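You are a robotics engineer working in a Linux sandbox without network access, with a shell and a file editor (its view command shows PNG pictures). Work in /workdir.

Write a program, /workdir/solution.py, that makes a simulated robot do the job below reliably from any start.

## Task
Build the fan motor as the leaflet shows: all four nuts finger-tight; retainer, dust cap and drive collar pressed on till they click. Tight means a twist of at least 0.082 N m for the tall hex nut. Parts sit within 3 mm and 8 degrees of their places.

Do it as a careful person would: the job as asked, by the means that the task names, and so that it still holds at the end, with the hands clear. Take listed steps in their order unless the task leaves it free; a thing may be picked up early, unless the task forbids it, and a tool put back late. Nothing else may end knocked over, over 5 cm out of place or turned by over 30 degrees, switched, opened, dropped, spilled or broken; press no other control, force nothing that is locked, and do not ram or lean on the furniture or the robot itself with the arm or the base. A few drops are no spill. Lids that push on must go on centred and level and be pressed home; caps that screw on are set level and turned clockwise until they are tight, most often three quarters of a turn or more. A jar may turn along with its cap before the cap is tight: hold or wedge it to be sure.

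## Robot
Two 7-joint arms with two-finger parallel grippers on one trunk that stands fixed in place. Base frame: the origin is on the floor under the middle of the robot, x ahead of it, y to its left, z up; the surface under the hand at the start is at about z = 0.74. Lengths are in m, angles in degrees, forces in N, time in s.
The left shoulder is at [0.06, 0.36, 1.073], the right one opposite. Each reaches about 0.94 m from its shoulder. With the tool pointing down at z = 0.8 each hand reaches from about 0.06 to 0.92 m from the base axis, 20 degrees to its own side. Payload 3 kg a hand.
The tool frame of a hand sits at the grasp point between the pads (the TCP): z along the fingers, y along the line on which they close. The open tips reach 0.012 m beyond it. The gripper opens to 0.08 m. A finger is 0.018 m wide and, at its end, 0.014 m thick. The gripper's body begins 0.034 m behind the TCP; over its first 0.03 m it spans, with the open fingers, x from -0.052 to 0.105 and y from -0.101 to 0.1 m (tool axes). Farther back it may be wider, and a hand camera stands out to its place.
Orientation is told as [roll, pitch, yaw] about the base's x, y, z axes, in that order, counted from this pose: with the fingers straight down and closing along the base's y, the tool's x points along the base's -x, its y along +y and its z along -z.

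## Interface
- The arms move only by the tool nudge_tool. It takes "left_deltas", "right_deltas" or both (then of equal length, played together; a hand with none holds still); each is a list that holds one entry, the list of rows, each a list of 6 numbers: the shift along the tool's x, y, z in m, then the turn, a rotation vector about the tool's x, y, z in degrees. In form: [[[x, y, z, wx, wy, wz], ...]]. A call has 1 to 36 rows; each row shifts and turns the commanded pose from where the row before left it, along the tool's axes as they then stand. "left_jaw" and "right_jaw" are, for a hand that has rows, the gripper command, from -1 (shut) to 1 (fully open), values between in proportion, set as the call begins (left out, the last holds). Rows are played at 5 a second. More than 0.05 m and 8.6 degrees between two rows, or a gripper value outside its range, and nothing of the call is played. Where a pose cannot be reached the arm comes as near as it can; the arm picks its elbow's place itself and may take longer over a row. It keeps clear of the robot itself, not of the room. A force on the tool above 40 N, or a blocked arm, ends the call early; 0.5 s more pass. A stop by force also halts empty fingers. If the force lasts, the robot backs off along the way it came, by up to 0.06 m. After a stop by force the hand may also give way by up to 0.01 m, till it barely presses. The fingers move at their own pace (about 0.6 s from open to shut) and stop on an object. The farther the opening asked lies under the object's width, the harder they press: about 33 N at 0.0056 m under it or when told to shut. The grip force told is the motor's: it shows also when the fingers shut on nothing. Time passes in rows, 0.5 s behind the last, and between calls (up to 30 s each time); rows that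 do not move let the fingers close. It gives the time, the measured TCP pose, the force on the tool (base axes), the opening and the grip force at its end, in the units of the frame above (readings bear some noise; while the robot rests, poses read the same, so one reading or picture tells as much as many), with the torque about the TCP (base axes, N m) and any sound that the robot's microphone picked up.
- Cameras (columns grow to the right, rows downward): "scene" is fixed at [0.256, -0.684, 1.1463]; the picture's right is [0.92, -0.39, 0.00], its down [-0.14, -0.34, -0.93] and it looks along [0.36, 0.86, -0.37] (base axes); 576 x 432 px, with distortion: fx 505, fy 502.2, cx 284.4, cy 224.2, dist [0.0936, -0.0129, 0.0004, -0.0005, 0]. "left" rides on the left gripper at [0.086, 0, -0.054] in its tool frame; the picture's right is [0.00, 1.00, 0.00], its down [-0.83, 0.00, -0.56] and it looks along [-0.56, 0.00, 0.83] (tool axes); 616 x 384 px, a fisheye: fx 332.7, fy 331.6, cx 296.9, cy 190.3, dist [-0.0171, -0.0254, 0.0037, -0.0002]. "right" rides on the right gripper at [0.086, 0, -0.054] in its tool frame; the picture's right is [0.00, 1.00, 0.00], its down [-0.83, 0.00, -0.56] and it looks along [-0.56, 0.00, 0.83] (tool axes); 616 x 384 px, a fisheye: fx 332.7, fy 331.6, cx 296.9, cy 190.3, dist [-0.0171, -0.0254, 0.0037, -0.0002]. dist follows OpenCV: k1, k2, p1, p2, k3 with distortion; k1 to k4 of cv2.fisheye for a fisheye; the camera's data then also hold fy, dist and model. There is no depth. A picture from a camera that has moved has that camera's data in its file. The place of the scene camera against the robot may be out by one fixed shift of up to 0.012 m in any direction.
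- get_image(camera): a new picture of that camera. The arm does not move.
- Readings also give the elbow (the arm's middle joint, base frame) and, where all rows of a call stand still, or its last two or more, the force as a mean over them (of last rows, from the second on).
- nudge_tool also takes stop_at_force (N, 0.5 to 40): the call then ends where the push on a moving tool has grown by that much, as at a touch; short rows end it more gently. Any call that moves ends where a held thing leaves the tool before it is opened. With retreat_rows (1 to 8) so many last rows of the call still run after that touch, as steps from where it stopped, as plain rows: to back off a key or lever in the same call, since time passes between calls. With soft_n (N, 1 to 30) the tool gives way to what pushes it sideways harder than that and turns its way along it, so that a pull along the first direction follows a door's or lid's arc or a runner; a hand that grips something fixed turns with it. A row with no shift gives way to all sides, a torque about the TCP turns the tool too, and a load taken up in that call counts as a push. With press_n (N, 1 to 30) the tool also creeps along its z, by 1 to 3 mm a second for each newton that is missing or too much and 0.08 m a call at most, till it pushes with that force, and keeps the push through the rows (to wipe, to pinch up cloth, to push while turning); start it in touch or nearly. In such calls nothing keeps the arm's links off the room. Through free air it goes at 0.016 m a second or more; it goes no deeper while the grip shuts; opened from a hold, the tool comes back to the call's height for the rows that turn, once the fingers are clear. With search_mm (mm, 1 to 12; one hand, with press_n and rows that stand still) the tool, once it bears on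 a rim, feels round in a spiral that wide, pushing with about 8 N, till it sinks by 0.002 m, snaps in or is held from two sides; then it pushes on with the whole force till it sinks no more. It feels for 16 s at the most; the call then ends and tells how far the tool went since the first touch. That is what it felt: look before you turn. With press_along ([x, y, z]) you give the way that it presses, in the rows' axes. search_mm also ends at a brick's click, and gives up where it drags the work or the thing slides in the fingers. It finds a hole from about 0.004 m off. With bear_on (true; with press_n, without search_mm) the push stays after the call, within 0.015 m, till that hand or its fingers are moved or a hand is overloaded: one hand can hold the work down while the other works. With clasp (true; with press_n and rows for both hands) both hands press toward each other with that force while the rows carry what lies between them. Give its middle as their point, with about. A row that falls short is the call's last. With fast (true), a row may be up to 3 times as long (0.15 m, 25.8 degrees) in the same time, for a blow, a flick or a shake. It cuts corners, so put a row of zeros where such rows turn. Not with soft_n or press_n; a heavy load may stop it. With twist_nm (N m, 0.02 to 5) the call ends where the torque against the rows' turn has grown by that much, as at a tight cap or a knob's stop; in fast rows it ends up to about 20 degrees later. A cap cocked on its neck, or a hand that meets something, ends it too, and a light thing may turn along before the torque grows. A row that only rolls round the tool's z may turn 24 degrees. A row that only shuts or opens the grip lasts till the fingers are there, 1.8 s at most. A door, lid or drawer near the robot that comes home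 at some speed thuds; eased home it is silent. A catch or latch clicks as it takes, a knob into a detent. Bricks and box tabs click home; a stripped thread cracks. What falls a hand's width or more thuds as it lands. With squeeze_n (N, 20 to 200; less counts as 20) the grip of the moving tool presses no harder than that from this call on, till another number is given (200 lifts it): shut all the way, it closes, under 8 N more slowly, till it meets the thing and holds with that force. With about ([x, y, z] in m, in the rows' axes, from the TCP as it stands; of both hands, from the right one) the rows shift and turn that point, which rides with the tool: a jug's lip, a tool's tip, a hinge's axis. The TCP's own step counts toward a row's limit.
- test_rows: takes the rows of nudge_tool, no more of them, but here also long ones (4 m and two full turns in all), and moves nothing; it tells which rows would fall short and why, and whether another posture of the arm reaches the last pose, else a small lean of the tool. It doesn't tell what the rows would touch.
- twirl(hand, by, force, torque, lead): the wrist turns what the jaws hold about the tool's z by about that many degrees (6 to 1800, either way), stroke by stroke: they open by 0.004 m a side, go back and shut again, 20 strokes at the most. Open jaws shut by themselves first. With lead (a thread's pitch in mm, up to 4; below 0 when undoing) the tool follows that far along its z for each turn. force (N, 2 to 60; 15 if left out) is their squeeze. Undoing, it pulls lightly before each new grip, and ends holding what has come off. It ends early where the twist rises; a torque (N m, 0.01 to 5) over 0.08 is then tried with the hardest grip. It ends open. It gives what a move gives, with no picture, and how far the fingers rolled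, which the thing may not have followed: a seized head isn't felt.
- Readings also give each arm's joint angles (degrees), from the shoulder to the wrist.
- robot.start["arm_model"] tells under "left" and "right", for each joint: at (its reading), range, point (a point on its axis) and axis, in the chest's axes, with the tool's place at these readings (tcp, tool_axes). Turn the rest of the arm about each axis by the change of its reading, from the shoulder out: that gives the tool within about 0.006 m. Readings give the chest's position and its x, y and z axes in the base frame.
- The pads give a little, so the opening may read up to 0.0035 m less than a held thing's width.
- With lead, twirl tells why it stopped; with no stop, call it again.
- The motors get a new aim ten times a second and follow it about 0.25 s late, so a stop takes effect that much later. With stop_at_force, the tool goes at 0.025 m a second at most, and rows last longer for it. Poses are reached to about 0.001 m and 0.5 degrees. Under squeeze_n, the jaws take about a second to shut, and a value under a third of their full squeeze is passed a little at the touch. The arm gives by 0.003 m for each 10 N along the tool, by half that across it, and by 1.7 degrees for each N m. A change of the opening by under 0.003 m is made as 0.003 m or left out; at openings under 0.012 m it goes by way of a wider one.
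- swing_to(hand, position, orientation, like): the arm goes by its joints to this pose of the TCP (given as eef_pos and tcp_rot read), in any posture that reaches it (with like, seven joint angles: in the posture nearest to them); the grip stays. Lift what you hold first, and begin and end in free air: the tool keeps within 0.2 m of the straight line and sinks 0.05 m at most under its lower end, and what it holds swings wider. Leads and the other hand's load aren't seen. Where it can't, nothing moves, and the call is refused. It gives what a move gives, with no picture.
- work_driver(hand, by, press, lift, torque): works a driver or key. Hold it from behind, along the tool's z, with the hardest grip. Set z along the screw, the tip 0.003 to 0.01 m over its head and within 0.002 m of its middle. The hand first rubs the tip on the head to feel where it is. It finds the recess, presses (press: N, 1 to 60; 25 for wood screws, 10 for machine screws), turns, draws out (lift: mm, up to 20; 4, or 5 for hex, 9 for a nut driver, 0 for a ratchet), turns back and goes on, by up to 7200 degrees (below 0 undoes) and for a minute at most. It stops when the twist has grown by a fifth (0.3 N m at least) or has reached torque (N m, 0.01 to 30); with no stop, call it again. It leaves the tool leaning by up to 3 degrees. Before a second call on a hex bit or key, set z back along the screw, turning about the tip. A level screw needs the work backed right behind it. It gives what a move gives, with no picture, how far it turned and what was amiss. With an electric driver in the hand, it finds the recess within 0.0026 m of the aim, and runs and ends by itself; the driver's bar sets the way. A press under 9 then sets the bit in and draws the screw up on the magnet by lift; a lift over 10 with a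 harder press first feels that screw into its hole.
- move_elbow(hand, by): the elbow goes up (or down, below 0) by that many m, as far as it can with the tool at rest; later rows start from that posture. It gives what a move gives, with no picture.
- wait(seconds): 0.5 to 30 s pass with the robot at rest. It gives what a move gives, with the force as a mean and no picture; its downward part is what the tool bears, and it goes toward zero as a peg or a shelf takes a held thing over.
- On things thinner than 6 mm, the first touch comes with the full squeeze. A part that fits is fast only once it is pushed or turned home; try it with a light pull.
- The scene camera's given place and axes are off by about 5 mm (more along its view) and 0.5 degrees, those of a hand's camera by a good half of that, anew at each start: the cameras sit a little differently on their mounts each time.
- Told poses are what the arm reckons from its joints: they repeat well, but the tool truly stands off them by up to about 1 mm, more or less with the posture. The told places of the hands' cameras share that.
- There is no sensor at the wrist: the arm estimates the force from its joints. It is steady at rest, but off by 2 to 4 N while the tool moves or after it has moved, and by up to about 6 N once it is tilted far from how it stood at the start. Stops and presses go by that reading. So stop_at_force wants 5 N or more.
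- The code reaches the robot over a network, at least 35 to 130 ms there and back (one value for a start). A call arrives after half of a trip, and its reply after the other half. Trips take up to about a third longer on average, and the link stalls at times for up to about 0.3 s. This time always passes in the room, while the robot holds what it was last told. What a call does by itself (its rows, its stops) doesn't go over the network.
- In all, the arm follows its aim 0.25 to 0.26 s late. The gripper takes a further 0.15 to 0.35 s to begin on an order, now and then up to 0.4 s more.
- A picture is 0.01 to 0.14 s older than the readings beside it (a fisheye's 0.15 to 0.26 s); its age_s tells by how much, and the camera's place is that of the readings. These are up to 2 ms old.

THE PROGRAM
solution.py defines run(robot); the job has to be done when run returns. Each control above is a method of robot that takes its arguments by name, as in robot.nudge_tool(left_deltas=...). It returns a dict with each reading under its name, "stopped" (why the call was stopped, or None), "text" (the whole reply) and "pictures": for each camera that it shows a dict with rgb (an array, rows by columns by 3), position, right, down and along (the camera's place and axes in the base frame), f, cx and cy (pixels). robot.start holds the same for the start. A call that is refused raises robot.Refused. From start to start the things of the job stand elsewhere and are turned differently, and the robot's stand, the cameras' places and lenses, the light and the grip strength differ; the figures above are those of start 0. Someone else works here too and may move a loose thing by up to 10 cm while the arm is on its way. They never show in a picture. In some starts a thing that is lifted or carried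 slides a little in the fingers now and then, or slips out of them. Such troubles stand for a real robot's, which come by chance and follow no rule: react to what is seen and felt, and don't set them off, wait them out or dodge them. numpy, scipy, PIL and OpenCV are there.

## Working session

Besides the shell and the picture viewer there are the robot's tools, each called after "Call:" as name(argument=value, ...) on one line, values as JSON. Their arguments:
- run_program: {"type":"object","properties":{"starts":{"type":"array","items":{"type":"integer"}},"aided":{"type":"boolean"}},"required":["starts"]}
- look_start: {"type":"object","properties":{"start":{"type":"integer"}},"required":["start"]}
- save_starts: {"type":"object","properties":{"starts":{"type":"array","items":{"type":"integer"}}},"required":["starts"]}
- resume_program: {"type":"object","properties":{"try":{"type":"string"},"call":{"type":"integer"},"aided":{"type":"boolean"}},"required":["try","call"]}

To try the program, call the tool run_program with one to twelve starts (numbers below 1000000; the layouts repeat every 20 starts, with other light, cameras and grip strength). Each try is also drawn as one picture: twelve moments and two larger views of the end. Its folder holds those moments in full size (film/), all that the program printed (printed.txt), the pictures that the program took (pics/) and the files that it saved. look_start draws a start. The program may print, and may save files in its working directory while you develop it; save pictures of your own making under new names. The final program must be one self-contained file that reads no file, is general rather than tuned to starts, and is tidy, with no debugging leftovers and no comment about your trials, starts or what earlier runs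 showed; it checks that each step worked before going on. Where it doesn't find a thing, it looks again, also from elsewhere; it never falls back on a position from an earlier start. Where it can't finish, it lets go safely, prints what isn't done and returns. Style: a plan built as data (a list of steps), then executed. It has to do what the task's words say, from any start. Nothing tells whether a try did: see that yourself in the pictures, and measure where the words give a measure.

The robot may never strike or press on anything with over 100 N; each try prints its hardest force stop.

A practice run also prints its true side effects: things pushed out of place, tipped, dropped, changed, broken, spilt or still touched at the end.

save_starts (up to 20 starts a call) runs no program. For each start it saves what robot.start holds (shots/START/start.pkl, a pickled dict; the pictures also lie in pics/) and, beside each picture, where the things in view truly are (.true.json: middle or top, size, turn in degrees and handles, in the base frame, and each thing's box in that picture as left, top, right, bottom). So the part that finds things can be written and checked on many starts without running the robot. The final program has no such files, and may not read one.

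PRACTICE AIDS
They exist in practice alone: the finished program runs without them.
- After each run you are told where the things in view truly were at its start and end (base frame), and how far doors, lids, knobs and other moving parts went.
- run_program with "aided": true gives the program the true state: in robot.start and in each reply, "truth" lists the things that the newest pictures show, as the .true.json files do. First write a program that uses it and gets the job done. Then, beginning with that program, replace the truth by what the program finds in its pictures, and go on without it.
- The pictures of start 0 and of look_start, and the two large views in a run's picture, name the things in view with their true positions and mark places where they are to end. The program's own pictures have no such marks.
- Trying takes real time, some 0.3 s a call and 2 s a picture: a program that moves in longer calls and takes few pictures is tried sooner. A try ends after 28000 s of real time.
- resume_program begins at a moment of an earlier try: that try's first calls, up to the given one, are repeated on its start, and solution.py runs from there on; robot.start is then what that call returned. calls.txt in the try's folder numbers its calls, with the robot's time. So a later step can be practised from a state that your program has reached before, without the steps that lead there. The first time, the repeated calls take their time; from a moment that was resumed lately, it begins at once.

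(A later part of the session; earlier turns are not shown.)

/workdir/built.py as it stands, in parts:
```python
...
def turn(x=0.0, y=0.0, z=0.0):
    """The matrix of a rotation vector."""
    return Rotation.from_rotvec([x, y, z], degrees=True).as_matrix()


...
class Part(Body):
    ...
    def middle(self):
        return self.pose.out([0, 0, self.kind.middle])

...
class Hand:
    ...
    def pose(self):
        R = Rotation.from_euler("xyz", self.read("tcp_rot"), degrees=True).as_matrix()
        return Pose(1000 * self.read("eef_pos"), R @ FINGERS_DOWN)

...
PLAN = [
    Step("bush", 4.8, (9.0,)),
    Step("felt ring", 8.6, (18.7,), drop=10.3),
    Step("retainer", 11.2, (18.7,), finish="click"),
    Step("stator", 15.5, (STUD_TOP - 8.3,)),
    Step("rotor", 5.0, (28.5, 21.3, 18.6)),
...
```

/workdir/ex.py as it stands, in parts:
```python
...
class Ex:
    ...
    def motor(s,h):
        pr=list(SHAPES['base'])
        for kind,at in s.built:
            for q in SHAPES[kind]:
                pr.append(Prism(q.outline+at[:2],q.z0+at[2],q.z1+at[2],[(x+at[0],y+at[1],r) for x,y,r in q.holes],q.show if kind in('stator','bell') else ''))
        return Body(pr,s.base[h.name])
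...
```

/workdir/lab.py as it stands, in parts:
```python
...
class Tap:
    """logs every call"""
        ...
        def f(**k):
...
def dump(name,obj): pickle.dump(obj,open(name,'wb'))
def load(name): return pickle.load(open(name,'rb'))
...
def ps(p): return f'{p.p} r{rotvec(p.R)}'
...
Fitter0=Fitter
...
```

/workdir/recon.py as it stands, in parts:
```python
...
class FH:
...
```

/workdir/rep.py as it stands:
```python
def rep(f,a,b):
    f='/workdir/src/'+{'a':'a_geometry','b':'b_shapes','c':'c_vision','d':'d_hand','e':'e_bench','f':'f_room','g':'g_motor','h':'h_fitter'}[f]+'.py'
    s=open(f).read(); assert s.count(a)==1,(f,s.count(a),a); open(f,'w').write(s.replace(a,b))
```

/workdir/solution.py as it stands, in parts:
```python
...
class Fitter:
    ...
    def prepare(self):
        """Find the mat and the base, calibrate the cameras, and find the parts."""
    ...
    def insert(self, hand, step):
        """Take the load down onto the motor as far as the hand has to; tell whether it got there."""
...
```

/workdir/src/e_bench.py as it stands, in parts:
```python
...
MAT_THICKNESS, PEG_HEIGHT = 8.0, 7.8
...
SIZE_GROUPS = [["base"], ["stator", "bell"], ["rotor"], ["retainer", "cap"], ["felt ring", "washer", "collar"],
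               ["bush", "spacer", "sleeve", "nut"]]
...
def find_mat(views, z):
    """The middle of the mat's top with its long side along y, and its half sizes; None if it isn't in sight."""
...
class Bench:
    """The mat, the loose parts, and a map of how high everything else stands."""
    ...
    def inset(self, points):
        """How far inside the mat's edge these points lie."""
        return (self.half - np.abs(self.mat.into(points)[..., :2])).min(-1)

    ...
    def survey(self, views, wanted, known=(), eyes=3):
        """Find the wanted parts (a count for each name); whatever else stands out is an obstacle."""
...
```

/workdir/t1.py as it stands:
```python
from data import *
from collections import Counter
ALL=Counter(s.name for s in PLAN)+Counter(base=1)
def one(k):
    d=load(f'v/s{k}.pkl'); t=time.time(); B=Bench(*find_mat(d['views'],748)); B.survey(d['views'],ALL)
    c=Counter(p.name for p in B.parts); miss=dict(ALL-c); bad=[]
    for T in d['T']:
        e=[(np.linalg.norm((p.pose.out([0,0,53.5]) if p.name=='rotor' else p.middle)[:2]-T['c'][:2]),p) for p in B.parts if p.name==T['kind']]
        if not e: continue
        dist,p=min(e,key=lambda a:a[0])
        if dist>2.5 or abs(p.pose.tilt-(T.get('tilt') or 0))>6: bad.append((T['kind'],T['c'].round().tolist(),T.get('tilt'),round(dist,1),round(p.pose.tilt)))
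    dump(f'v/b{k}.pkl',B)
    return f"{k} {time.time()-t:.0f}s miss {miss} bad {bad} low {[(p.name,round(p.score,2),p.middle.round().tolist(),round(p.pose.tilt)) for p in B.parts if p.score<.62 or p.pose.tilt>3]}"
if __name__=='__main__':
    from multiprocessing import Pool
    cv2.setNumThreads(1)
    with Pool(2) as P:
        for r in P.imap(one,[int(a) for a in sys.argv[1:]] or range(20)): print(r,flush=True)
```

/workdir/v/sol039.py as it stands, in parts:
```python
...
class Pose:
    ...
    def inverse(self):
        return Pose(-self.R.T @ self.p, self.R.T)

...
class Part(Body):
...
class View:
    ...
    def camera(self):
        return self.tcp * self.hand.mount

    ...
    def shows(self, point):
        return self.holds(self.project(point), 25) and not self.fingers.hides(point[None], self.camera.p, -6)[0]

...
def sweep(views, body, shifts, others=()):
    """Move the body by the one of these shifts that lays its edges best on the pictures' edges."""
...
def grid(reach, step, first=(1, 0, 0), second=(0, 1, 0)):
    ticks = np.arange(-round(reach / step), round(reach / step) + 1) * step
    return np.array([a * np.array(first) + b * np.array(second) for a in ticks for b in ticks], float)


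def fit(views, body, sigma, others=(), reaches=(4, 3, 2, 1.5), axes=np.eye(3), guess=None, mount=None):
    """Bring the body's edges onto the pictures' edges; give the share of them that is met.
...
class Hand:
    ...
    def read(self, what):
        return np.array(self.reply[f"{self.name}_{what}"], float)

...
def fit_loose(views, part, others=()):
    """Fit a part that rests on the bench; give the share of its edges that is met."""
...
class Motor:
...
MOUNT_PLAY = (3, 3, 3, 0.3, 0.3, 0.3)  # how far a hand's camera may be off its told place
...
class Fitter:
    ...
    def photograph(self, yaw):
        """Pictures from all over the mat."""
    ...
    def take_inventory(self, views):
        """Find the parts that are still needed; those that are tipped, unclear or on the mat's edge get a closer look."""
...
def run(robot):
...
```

```bash
cd /workdir && sed -n '/def survey/,/explained =/p' src/e_bench.py && cat > ed11.py <<'E'
from rep import rep
rep('e','''        for group in SIZE_GROUPS:
            found = []
            for stance, enough in (("standing", 0.72), ("lying", 0.4), ("leaning", 0.5)):
''','''        for passes, group in product(PASSES, SIZE_GROUPS):
            found = []
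            for stance, enough in passes:
''')
rep('e','''               ["bush", "spacer", "sleeve", "nut"]]
''','''               ["bush", "spacer", "sleeve", "nut"]]
PASSES = [[("standing", 0.72), ("lying", 0.4)], [("leaning", 0.42)]]  # stances to look for, each with the score needed
''')
E
python ed11.py && cat > t44.py <<'E'
"""false alarms of the leaning pass: ask for one more of each kind, after the true ones are found"""
from data import *
import lab
from multiprocessing import Pool
cv2.setNumThreads(1)
ALL=Counter(s.name for s in PLAN)+Counter(base=1)
def one(k):
    lab.log=lambda *a:None; t=time.time()
    d=load(f'v/s{k}.pkl'); B=Bench(*find_mat(d['views'],748)); B.survey(d['views'],ALL); true=B.parts; n=len(true); t1=time.time()-t
    lab.PASSES[:]=[[('leaning',0.25)]]
    B.survey(d['views'],Counter({s.name:1 for s in PLAN}),true)
    lab.PASSES[:]=[[("standing", 0.72), ("lying", 0.4)], [("leaning", 0.42)]]
    return f'{k} found {n} {t1:.0f}s +{time.time()-t-t1:.0f}s '+'; '.join('%s %d,%d /%d %.2f'%(p.name,*p.middle[:2],p.pose.tilt,p.score) for p in B.parts)
if __name__=='__main__':
    with Pool(2) as P:
        for r in P.imap(one,[int(a) for a in sys.argv[1:]] or range(20)): print(r,flush=True)
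E
timeout 570 python t44.py 0 1 2 3 4 5
```

```text
    def survey(self, views, wanted, known=(), eyes=3):
        """Find the wanted parts (a count for each name); whatever else stands out is an obstacle."""
        row = np.outer(np.arange(MAP_SIZE[1]), vec(y=1)) + vec(*MAP_CORNER)
        inset = np.float32([self.inset(row + vec(x)) for x in range(MAP_SIZE[0])])
        low, high = self.oddness(views, inset, 6), self.oddness(views, inset, 30)
        wanted, taken, self.parts, self.stale = dict(wanted), np.zeros(MAP_SIZE, np.float32), [], False
        for body in known:
            stamp(taken, body.corners, 1, 4)
        near, clutter = inset > -170, patch_sizes((low > 0.55) & (inset < -20)) > 6000
        for group in SIZE_GROUPS:
            found = []
            for stance, enough in (("standing", 0.72), ("lying", 0.4), ("leaning", 0.5)):
                for name in (name for name in group if wanted.get(name)):
                    chart = (high if stance == "standing" and KINDS[name].middle > 20 else low) * (1 - taken) * near
                    spots = self.spots(chart if stance == "standing" or name == "rotor" else chart * ~clutter, name)
                    found += [part for spot in spots for part in self.try_part(views, name, spot, stance, eyes)]
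                for part in sorted(found, key=lambda part: -part.score):
                    spot = cells(part.middle)
                    if part.score > max(enough, 0.58 * clutter[spot]) and wanted[part.name] and not taken[spot]:
                        wanted[part.name] -= 1
                        self.parts.append(part)
                        for prism in part.prisms:
                            stamp(taken, part.pose.out(prism.corners), 1, 4 if part.radius < 15 else 8)
        explained = plan_view(views, lambda view: view.cover([*known, *self.parts], 3), self.mat.p[2] + 6)[..., 0] > 0.1
0 found 21 42s +34s retainer 775,168 /55 0.48; felt ring 762,202 /54 0.32; spacer 672,131 /76 0.38; nut 672,63 /21 0.26
1 found 21 37s +37s retainer 672,68 /60 0.41; felt ring 520,281 /62 0.28; spacer 515,116 /62 0.42; sleeve 673,89 /46 0.40
2 found 21 41s +33s rotor 945,90 /62 0.60; collar 839,-215 /61 0.38; sleeve 811,-175 /50 0.45; spacer 721,-76 /83 0.44; nut 721,-12 /75 0.33
3 found 21 56s +55s retainer 835,250 /59 0.34; collar 847,229 /57 0.49; felt ring 827,111 /54 0.48; spacer 812,70 /53 0.51; nut 819,86 /72 0.42; sleeve 721,180 /80 0.39
4 found 21 39s +36s rotor 900,538 /78 0.49; felt ring 790,61 /69 0.31; spacer 792,45 /78 0.48; nut 671,-36 /99 0.43
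5 found 21 43s +39s rotor 905,-307 /137 0.26; felt ring 405,348 /76 0.64; spacer 840,-138 /77 0.44; nut 672,62 /93 0.38; sleeve 672,130 /83 0.26
```

```bash
cd /workdir && pgrep -af "python t" ; cp src_039/e_bench.py src/e_bench.py && python - <<'E'
from rep import rep
rep('e','''            ways, floors = [turn(z=way) for way in range(0, 360, 8)], [0.0, -MAT_THICKNESS]
''','''            ways, floors = [turn(z=way) for way in range(0, 360, 8)], [0.0] + [-MAT_THICKNESS] * bool(inset < 85)
''')
rep('e','''int(self.inset(point + 77 * way[:, 0]) > 0))) for way in ways]
''','''int(self.inset(point + 77 * way[:, 0]) > 0))) for way in ways]
            if inset > 0:  # or it leans on something
                turns += [way @ turn(y=tilt) for way in ways for tilt in (40, 52, 64, 76, 88, 114, 128)]
''')
E
diff -r src_039 src -x __pycache__; (python t40.py r > v/a.out 2>&1 & python t1.py 2 > v/b.out 2>&1; wait); cut -c1-330 v/a.out v/b.out
```

```text
diff -r -x __pycache__ src_039/e_bench.py src/e_bench.py
147c147
<             ways, floors = [turn(z=way) for way in range(0, 360, 8)], [0.0, -MAT_THICKNESS]
---
>             ways, floors = [turn(z=way) for way in range(0, 360, 8)], [0.0] + [-MAT_THICKNESS] * bool(inset < 85)
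148a149,150
>             if inset > 0:  # or it leans on something
>                 turns += [way @ turn(y=tilt) for way in ways for tilt in (40, 52, 64, 76, 88, 114, 128)]
diff -r -x __pycache__ src_039/f_room.py src/f_room.py
69,70c69,71
< def held_by_ends(load):
<     return abs(load.pose.R[1, 2]) > 0.7
---
> def held_askew(load):
>     """Whether a fallen part is pinched other than square across; it can then only be carried as it lies."""
>     return load.kind.lying > 0 and abs(load.pose.R[1, 2]) > 0.35
75c76
<     if held_by_ends(load):
---
>     if held_askew(load):
95c96
<     if part.name == "rotor" and tilt >= 60:
---
>     if part.name == "rotor" and tilt > 20:
100c101
<     if part.name != "rotor" and kind.lying and tilt >= 60:  # by its ends
---
>     if part.name != "rotor" and kind.lying and tilt >= 60:  # askew, or by its ends
102,103c103,104
<         for yaw in along + np.array([-90, 90]):
<             yield part.middle, part.prisms[0].z1 - part.prisms[0].z0, yaw, face
---
>         for yaw in (along + half + skew for half in (0, 180) for skew in range(30, 151, 15)):
>             yield part.middle, np.ptp(part.corners @ tool(yaw)[:, 1]), yaw, face
130c131
<                 cost += -0.7 * choices if choices else 60
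---
>                 cost += -0.7 * choices if choices else 60 + 15 * held_askew(load)
132c133
<             yield Grasp(pose, width, opening, proper, bool(choices), cost)
---
>             yield Grasp(pose, min(width, kind.width) if held_askew(load) else width, opening, proper, bool(choices), cost)
diff -r -x __pycache__ src_039/h_fitter.py src/h_fitter.py
331c331
<         flat = lean_now if held_by_ends(load) else plumb_lean(load) - np.sign(plumb_lean(load) - lean_now) * load.kind.lying
---
>         flat = lean_now if held_askew(load) else plumb_lean(load) - np.sign(plumb_lean(load) - lean_now) * load.kind.lying
366a367
>         self.bench.stale |= held_askew(hand.load)  # it may have turned between the pads
motor 0.73 [686.98 -48.02 748.1 ] -0.77
15 views 33s [('rotor', [674.5, 42.3, 766.8], 64, -95, np.float64(0.55))]
 trim 0 344 0s [('r', [85.0, 0.0], -0.7, [-3.0, -38.0, 28.0], 8, 22, True), ('r', [85.0, 5.0], 0.1, [-3.0, -37.0, 26.0], 8, 22, True), ('r', [85.0, 0.0], 0.8, [-3.0, -35.0, 28.0], 8, 22, True)]
 trim 2 344 0s [('r', [85.0, 0.0], -0.7, [-3.0, -38.0, 28.0], 8, 22, True), ('r', [85.0, 5.0], 0.1, [-3.0, -37.0, 26.0], 8, 22, True), ('r', [85.0, 0.0], 0.8, [-3.0, -35.0, 28.0], 8, 22, True)]
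 trim 4 348 0s [('r', [85.0, 0.0], -0.7, [-3.0, -38.0, 28.0], 8, 22, True), ('r', [85.0, 5.0], 0.1, [-3.0, -37.0, 26.0], 8, 22, True), ('r', [85.0, 0.0], 0.8, [-3.0, -35.0, 28.0], 8, 22, True)]
motor 0.73 [686.98 -48.02 748.1 ] -0.77
18 views 34s [('rotor', [673.6, 41.4, 766.7], 63, -98, np.float64(0.45))]
 trim 0 438 0s [('l', [-98.0, 5.0], 0.1, [-5.0, -38.0, 30.0], 8, 22, True), ('l', [-98.0, 10.0], 1.6, [-5.0, -38.0, 32.0], 8, 22, True), ('l', [-98.0, 5.0], 1.6, [-6.0, -41.0, 30.0], 8, 22, True)]
 trim 2 440 0s [('l', [-98.0, 5.0], 0.1, [-5.0, -38.0, 30.0], 8, 22, True), ('l', [-98.0, 10.0], 1.6, [-5.0, -38.0, 32.0], 8, 22, True), ('l', [-98.0, 5.0], 1.6, [-6.0, -41.0, 30.0], 8, 22, True)]
 trim 4 442 0s [('l', [-98.0, 5.0], 0.1, [-5.0, -38.0, 30.0], 8, 22, True), ('l', [-98.0, 10.0], 1.6, [-5.0, -38.0, 32.0], 8, 22, True), ('l', [-98.0, 5.0], 1.6, [-6.0, -41.0, 30.0], 8, 22, True)]
2 51s miss {} bad [] low [('rotor', np.float64(0.77), [864.0, 73.0, 757.0], 100), ('felt ring', np.float64(0.84), [568.0, -448.0, 749.0], 28)]
```

```bash
cd /workdir && cat devsol.py; sed -n '1,30p;48,90p' lab.py; awk '$2>1545 && $2<1640' runs/039_start102/calls.txt | awk '{printf "%s:%s:%s ", $1,$2,substr($4,1,3)}' | cut -c1-200; grep -c get_image runs/039_start102/calls.txt; ls runs/039_start102/pics/*.png | wc -l; python - <<'E'
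import glob
for d,want in(('039_start102',1020),('039_start117',1304)):
    pics=sorted(int(f.split('/')[-1].split('_')[0]) for f in glob.glob(f'runs/{d}/pics/*.png')); pics=[p for p in pics if p]
    gets=[l.split()[0] for l in open(f'runs/{d}/calls.txt') if 'get_image' in l]
    print(d,want,'-> call',gets[pics.index(want)],len(pics),len(gets))
E
```

```text
import sys
sys.path.insert(0, '/workdir')
import lab
def run(robot):
    lab.main(robot)
"""development helpers (not part of the solution)"""
import glob,pickle,time,os,sys,json
for f in sorted(glob.glob('/workdir/src/*.py')): exec(compile(open(f).read(),f,'exec'))
np.set_printoptions(precision=2,suppress=True,linewidth=200)
LOG=None
def log(*a):
    global LOG
    LOG=LOG or open('log.txt','w'); print(*a,file=LOG,flush=True)
class Tap:
    """logs every call"""
    def __init__(s,r): 
        s.r=r; s.lastmove=0; s.truth=None; s.start=dict(r.start); s.Refused=r.Refused; s.n=0; s.t0=time.time()
        if len(s.start.get('pictures',{}))<3: s.start['pictures']=load('/workdir/shots/0/start.pkl')['pictures']
    def __getattr__(s,name):
        def f(**k):
            r=getattr(s.r,name)(**k); s.n+=1
            if name=='nudge_tool': s.lastmove=s.n
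            if r.get('truth') and name=='get_image': s.truth=r['truth']
            if name not in('get_image','test_rows'):
                for h in('left','right'):
                    if h+'_deltas' in k or k.get('hand')==h:
                        o={a:(round(b,2) if isinstance(b,float) else b) for a,b in k.items() if not a.endswith('deltas') and a!='hand'}
                        ex=[(a+': '+str(v))[:200] for a,v in r.items() if not a.startswith(('left_','right_','chest')) and a not in('t','text','stopped','truth','pictures') and 'joints allow' not in a and 'stops so far' not in a]
                        log(' #%d'%s.n,h[0],name if name!='nudge_tool' else '',np.round(np.array(r[h+'_eef_pos'])*1000,1).tolist(),r[h+'_tcp_rot'],'F',r[h+'_contact_force'],'Mz',r[h+'_moment'][2],'o',round(r[h+'_opening']*1000,1),r[h+'_finger_force'],o or '',ex or '')
            return r
        return f
def overlay(view,bodies,others=(),r=None,size=400,at=None):
    uv=np.vstack([view.outline(b,[o for o in list(others)+list(bodies) if o is not b])[1] for b in bodies]) if bodies else np.zeros((0,2))
    if at is not None: m=np.round(view.project(at))
    elif len(uv): m=np.round((uv.min(0)+uv.max(0))/2)
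    try: im=overlay(view,bodies,others,r,size=260)
    except Exception as e: log('show failed',e); return
    NSHOW[0]+=1; n=TAP[0].n if TAP[0] else 0
    if len(SHOWN)==24: SHOWN.clear()
    cv2.putText(im,f'#{n} {tag}',(3,14),cv2.FONT_HERSHEY_SIMPLEX,0.5,(255,255,0),1,cv2.LINE_AA); SHOWN.append(im)
    ims=SHOWN+[np.zeros_like(im)]*(-len(SHOWN)%6)
    k=(NSHOW[0]-1)//24
    cv2.imwrite(f'ov{k:02d}.jpg',np.vstack([np.hstack(ims[i:i+6]) for i in range(0,len(ims),6)])[:,:,::-1],[1,88])
    os.makedirs('vw',exist_ok=True); dump(f'vw/{n}_{tag.replace(" ","_")}.pkl',(view,bodies,list(others)))
    log('   [ov%02d]'%k)
def keep(tag,obj):
    NKEEP[tag]+=1; dump(f'{tag}{NKEEP[tag]}.pkl',obj)
def checkpoint(fitter):
    k=len(fitter.motor.built); dump(f'ck{k}.pkl',(fitter,TAP[0].lastmove)); log('CK',k,TAP[0].lastmove)
def main(robot):
    tap=TAP[0]=Tap(robot)
    if os.path.exists('/workdir/resume.txt'):
        fitter,n=load(open('/workdir/resume.txt').read().strip()); tap.n=n
        for h in fitter.hands: h.robot=tap
        fitter.prepare=lambda:None
        globals()['Fitter']=lambda r:fitter
        Fitter0.__getstate__=lambda s:{k:v for k,v in s.__dict__.items() if k!='prepare'}
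        Fitter0.__reduce__=lambda s:(mkfitter,(),s.__getstate__())
        if os.path.exists('/workdir/hook.py'): exec(open('/workdir/hook.py').read(),dict(globals(),fitter=fitter,tap=tap))
    run(tap)
Fitter0=Fitter
def mkfitter(): return Fitter0.__new__(Fitter0)
def _ms(s,d): s.__dict__.update(d); s.__dict__.setdefault('stand',s.pose)
Motor.__setstate__=_ms
def _hs(s,d):
    s.__dict__.update(d); s.__dict__.setdefault('missed',[]); s.__dict__.setdefault('mat_colour',np.float32([-0.28,-0.22,4.7]))
Hand.__setstate__=_hs
def _ps(s,d): s.__dict__.update(d); s.kind=KINDS[s.name]
Part.__setstate__=_ps
926:1546.2:nud 927:1547.4:nud 928:1547.5:get 929:1548.9:nud 930:1550.2:nud 931:1550.3:get 932:1551.7:nud 933:1552.9:nud 934:1553.0:get 935:1554.9:nud 936:1556.1:nud 937:1556.2:get 938:1557.7:nud 939:1
590
593
039_start102 1020 -> call 962 590 590
039_start117 1304 -> call 1239 305 305
```

```bash
cd /workdir && cp solution.py v/sol039.py && python - <<'E'
s=open('lab.py').read()
s=s.replace('''    run(tap)
Fitter0''','''    if os.path.exists('/workdir/adopt.pkl'):
        mounts,(mp,mR),built,(bp,bR),half=load('/workdir/adopt.pkl'); fitter=Fitter0(tap)
        for h in fitter.hands:
            a,b,h.mat_colour=mounts[h.name]; h.told_mount,h.mount=Pose(*a),Pose(*b)
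        fitter.motor=Motor(Pose(mp,mR)); fitter.motor.built=PLAN[:built]; fitter.bench=Bench(Pose(bp,bR),half); fitter.bench.fixed[:]=790
        Fitter0.prepare=lambda s:s.take_inventory(s.photograph(0))
        globals()['Fitter']=lambda r:fitter; globals()['checkpoint']=lambda f:None; globals()['UNTIL']=int(open('/workdir/until.txt').read())
    run(tap)
Fitter0''')
open('lab.py','w').write(s)
E
cat > t45.py <<'E'
from recon import *
import __main__; __main__.FH=FH
d,built,x,y,yaw=sys.argv[1],*map(float,sys.argv[2:6])
hands,V,M,B=load(f'v/{d}.pkl'); L=list(V.values())
for k in(17,24):
    part=Part('base',Pose([*M.pose.p[:2],748.1],M.pose.R)); fit(L[k:k+7],part,(20,20,.005,.2,.2,5),mount=MOUNT_PLAY,guess=part.pose)
t=lambda p:(p.p,p.R); B.mat.p[2]=748.1
pickle.dump(({n:(t(h.told_mount),t(h.mount),h.mat_colour) for n,h in hands.items()},(np.array([x,y,748.1]),turn(z=yaw)),int(built),t(B.mat),B.half),open('adopt.pkl','wb'))
E
python t45.py 039_start102 4 687 -48.5 -0.5 && echo 6 > until.txt && cp devsol.py solution.py
```

```text
(no output)
```

Call:
resume_program(try="039_start102", call=962, aided=false)

```text
start 102: the program ran to its end; ended at 2195 s after 341 calls; force stops 0; side effects: none; picture: runs/040_start102/film.png
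truly, at the start (base frame, m): bronze bush middle [0.789, -0.034, 0.755], turned -96.0 degrees; felt ring middle [0.514, 0.035, 0.752], turned -98.0 degrees; bronze bush middle [0.597, -0.133, 0.755], turned 33.0 degrees; felt ring middle [0.568, -0.448, 0.749], turned -73.0 degrees; wound stator middle [0.8, -0.211, 0.765], turned 140.0 degrees; motor rotor middle [0.889, 0.072, 0.753], turned 85.0 degrees; thrust washer middle [0.547, 0.25, 0.757], turned -90.0 degrees; shaft spacer middle [0.693, 0.335, 0.755], turned -144.0 degrees; front end bell middle [0.677, -0.2, 0.762], turned -90.0 degrees; stud sleeve middle [0.795, -0.089, 0.757], turned -52.0 degrees; stud sleeve middle [0.805, -0.281, 0.757], turned -158.0 degrees; stud sleeve middle [0.729, -0.247, 0.757], turned 16.0 degrees; stud sleeve middle [0.763, -0.409, 0.757], turned 12.0 degrees; bush retainer middle [0.756, 0.013, 0.753], turned -131.0 degrees; tall hex nut middle [0.657, -0.427, 0.754], turned -109.0 degrees; tall hex nut middle [0.57, -0.345, 0.754], turned 31.0 degrees
truly, at the end (base frame, m): bronze bush middle [0.597, -0.133, 0.755], turned 33.0 degrees; felt ring middle [0.568, -0.448, 0.749], turned -73.0 degrees; wound stator middle [0.687, -0.049, 0.781], turned -179.0 degrees; motor rotor middle [0.687, -0.049, 0.806], turned -28.0 degrees; thrust washer middle [0.687, -0.049, 0.792], turned -87.0 degrees; shaft spacer middle [0.693, 0.335, 0.755], turned -144.0 degrees; front end bell middle [0.677, -0.2, 0.762], turned -90.0 degrees; stud sleeve middle [0.795, -0.089, 0.757], turned -52.0 degrees; stud sleeve middle [0.805, -0.281, 0.757], turned -158.0 degrees; stud sleeve middle [0.729, -0.247, 0.757], turned 16.0 degrees; stud sleeve middle [0.763, -0.409, 0.757],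 turned 12.0 degrees; tall hex nut middle [0.657, -0.427, 0.754], turned -109.0 degrees; tall hex nut middle [0.57, -0.345, 0.754], turned 31.0 degrees; tall hex nut middle [0.76, -0.304, 0.754], turned -128.0 degrees; tall hex nut middle [0.58, -0.217, 0.754], turned -43.0 degrees; dust cap middle [0.804, -0.364, 0.753], turned 46.0 degrees
The motor is built.
```

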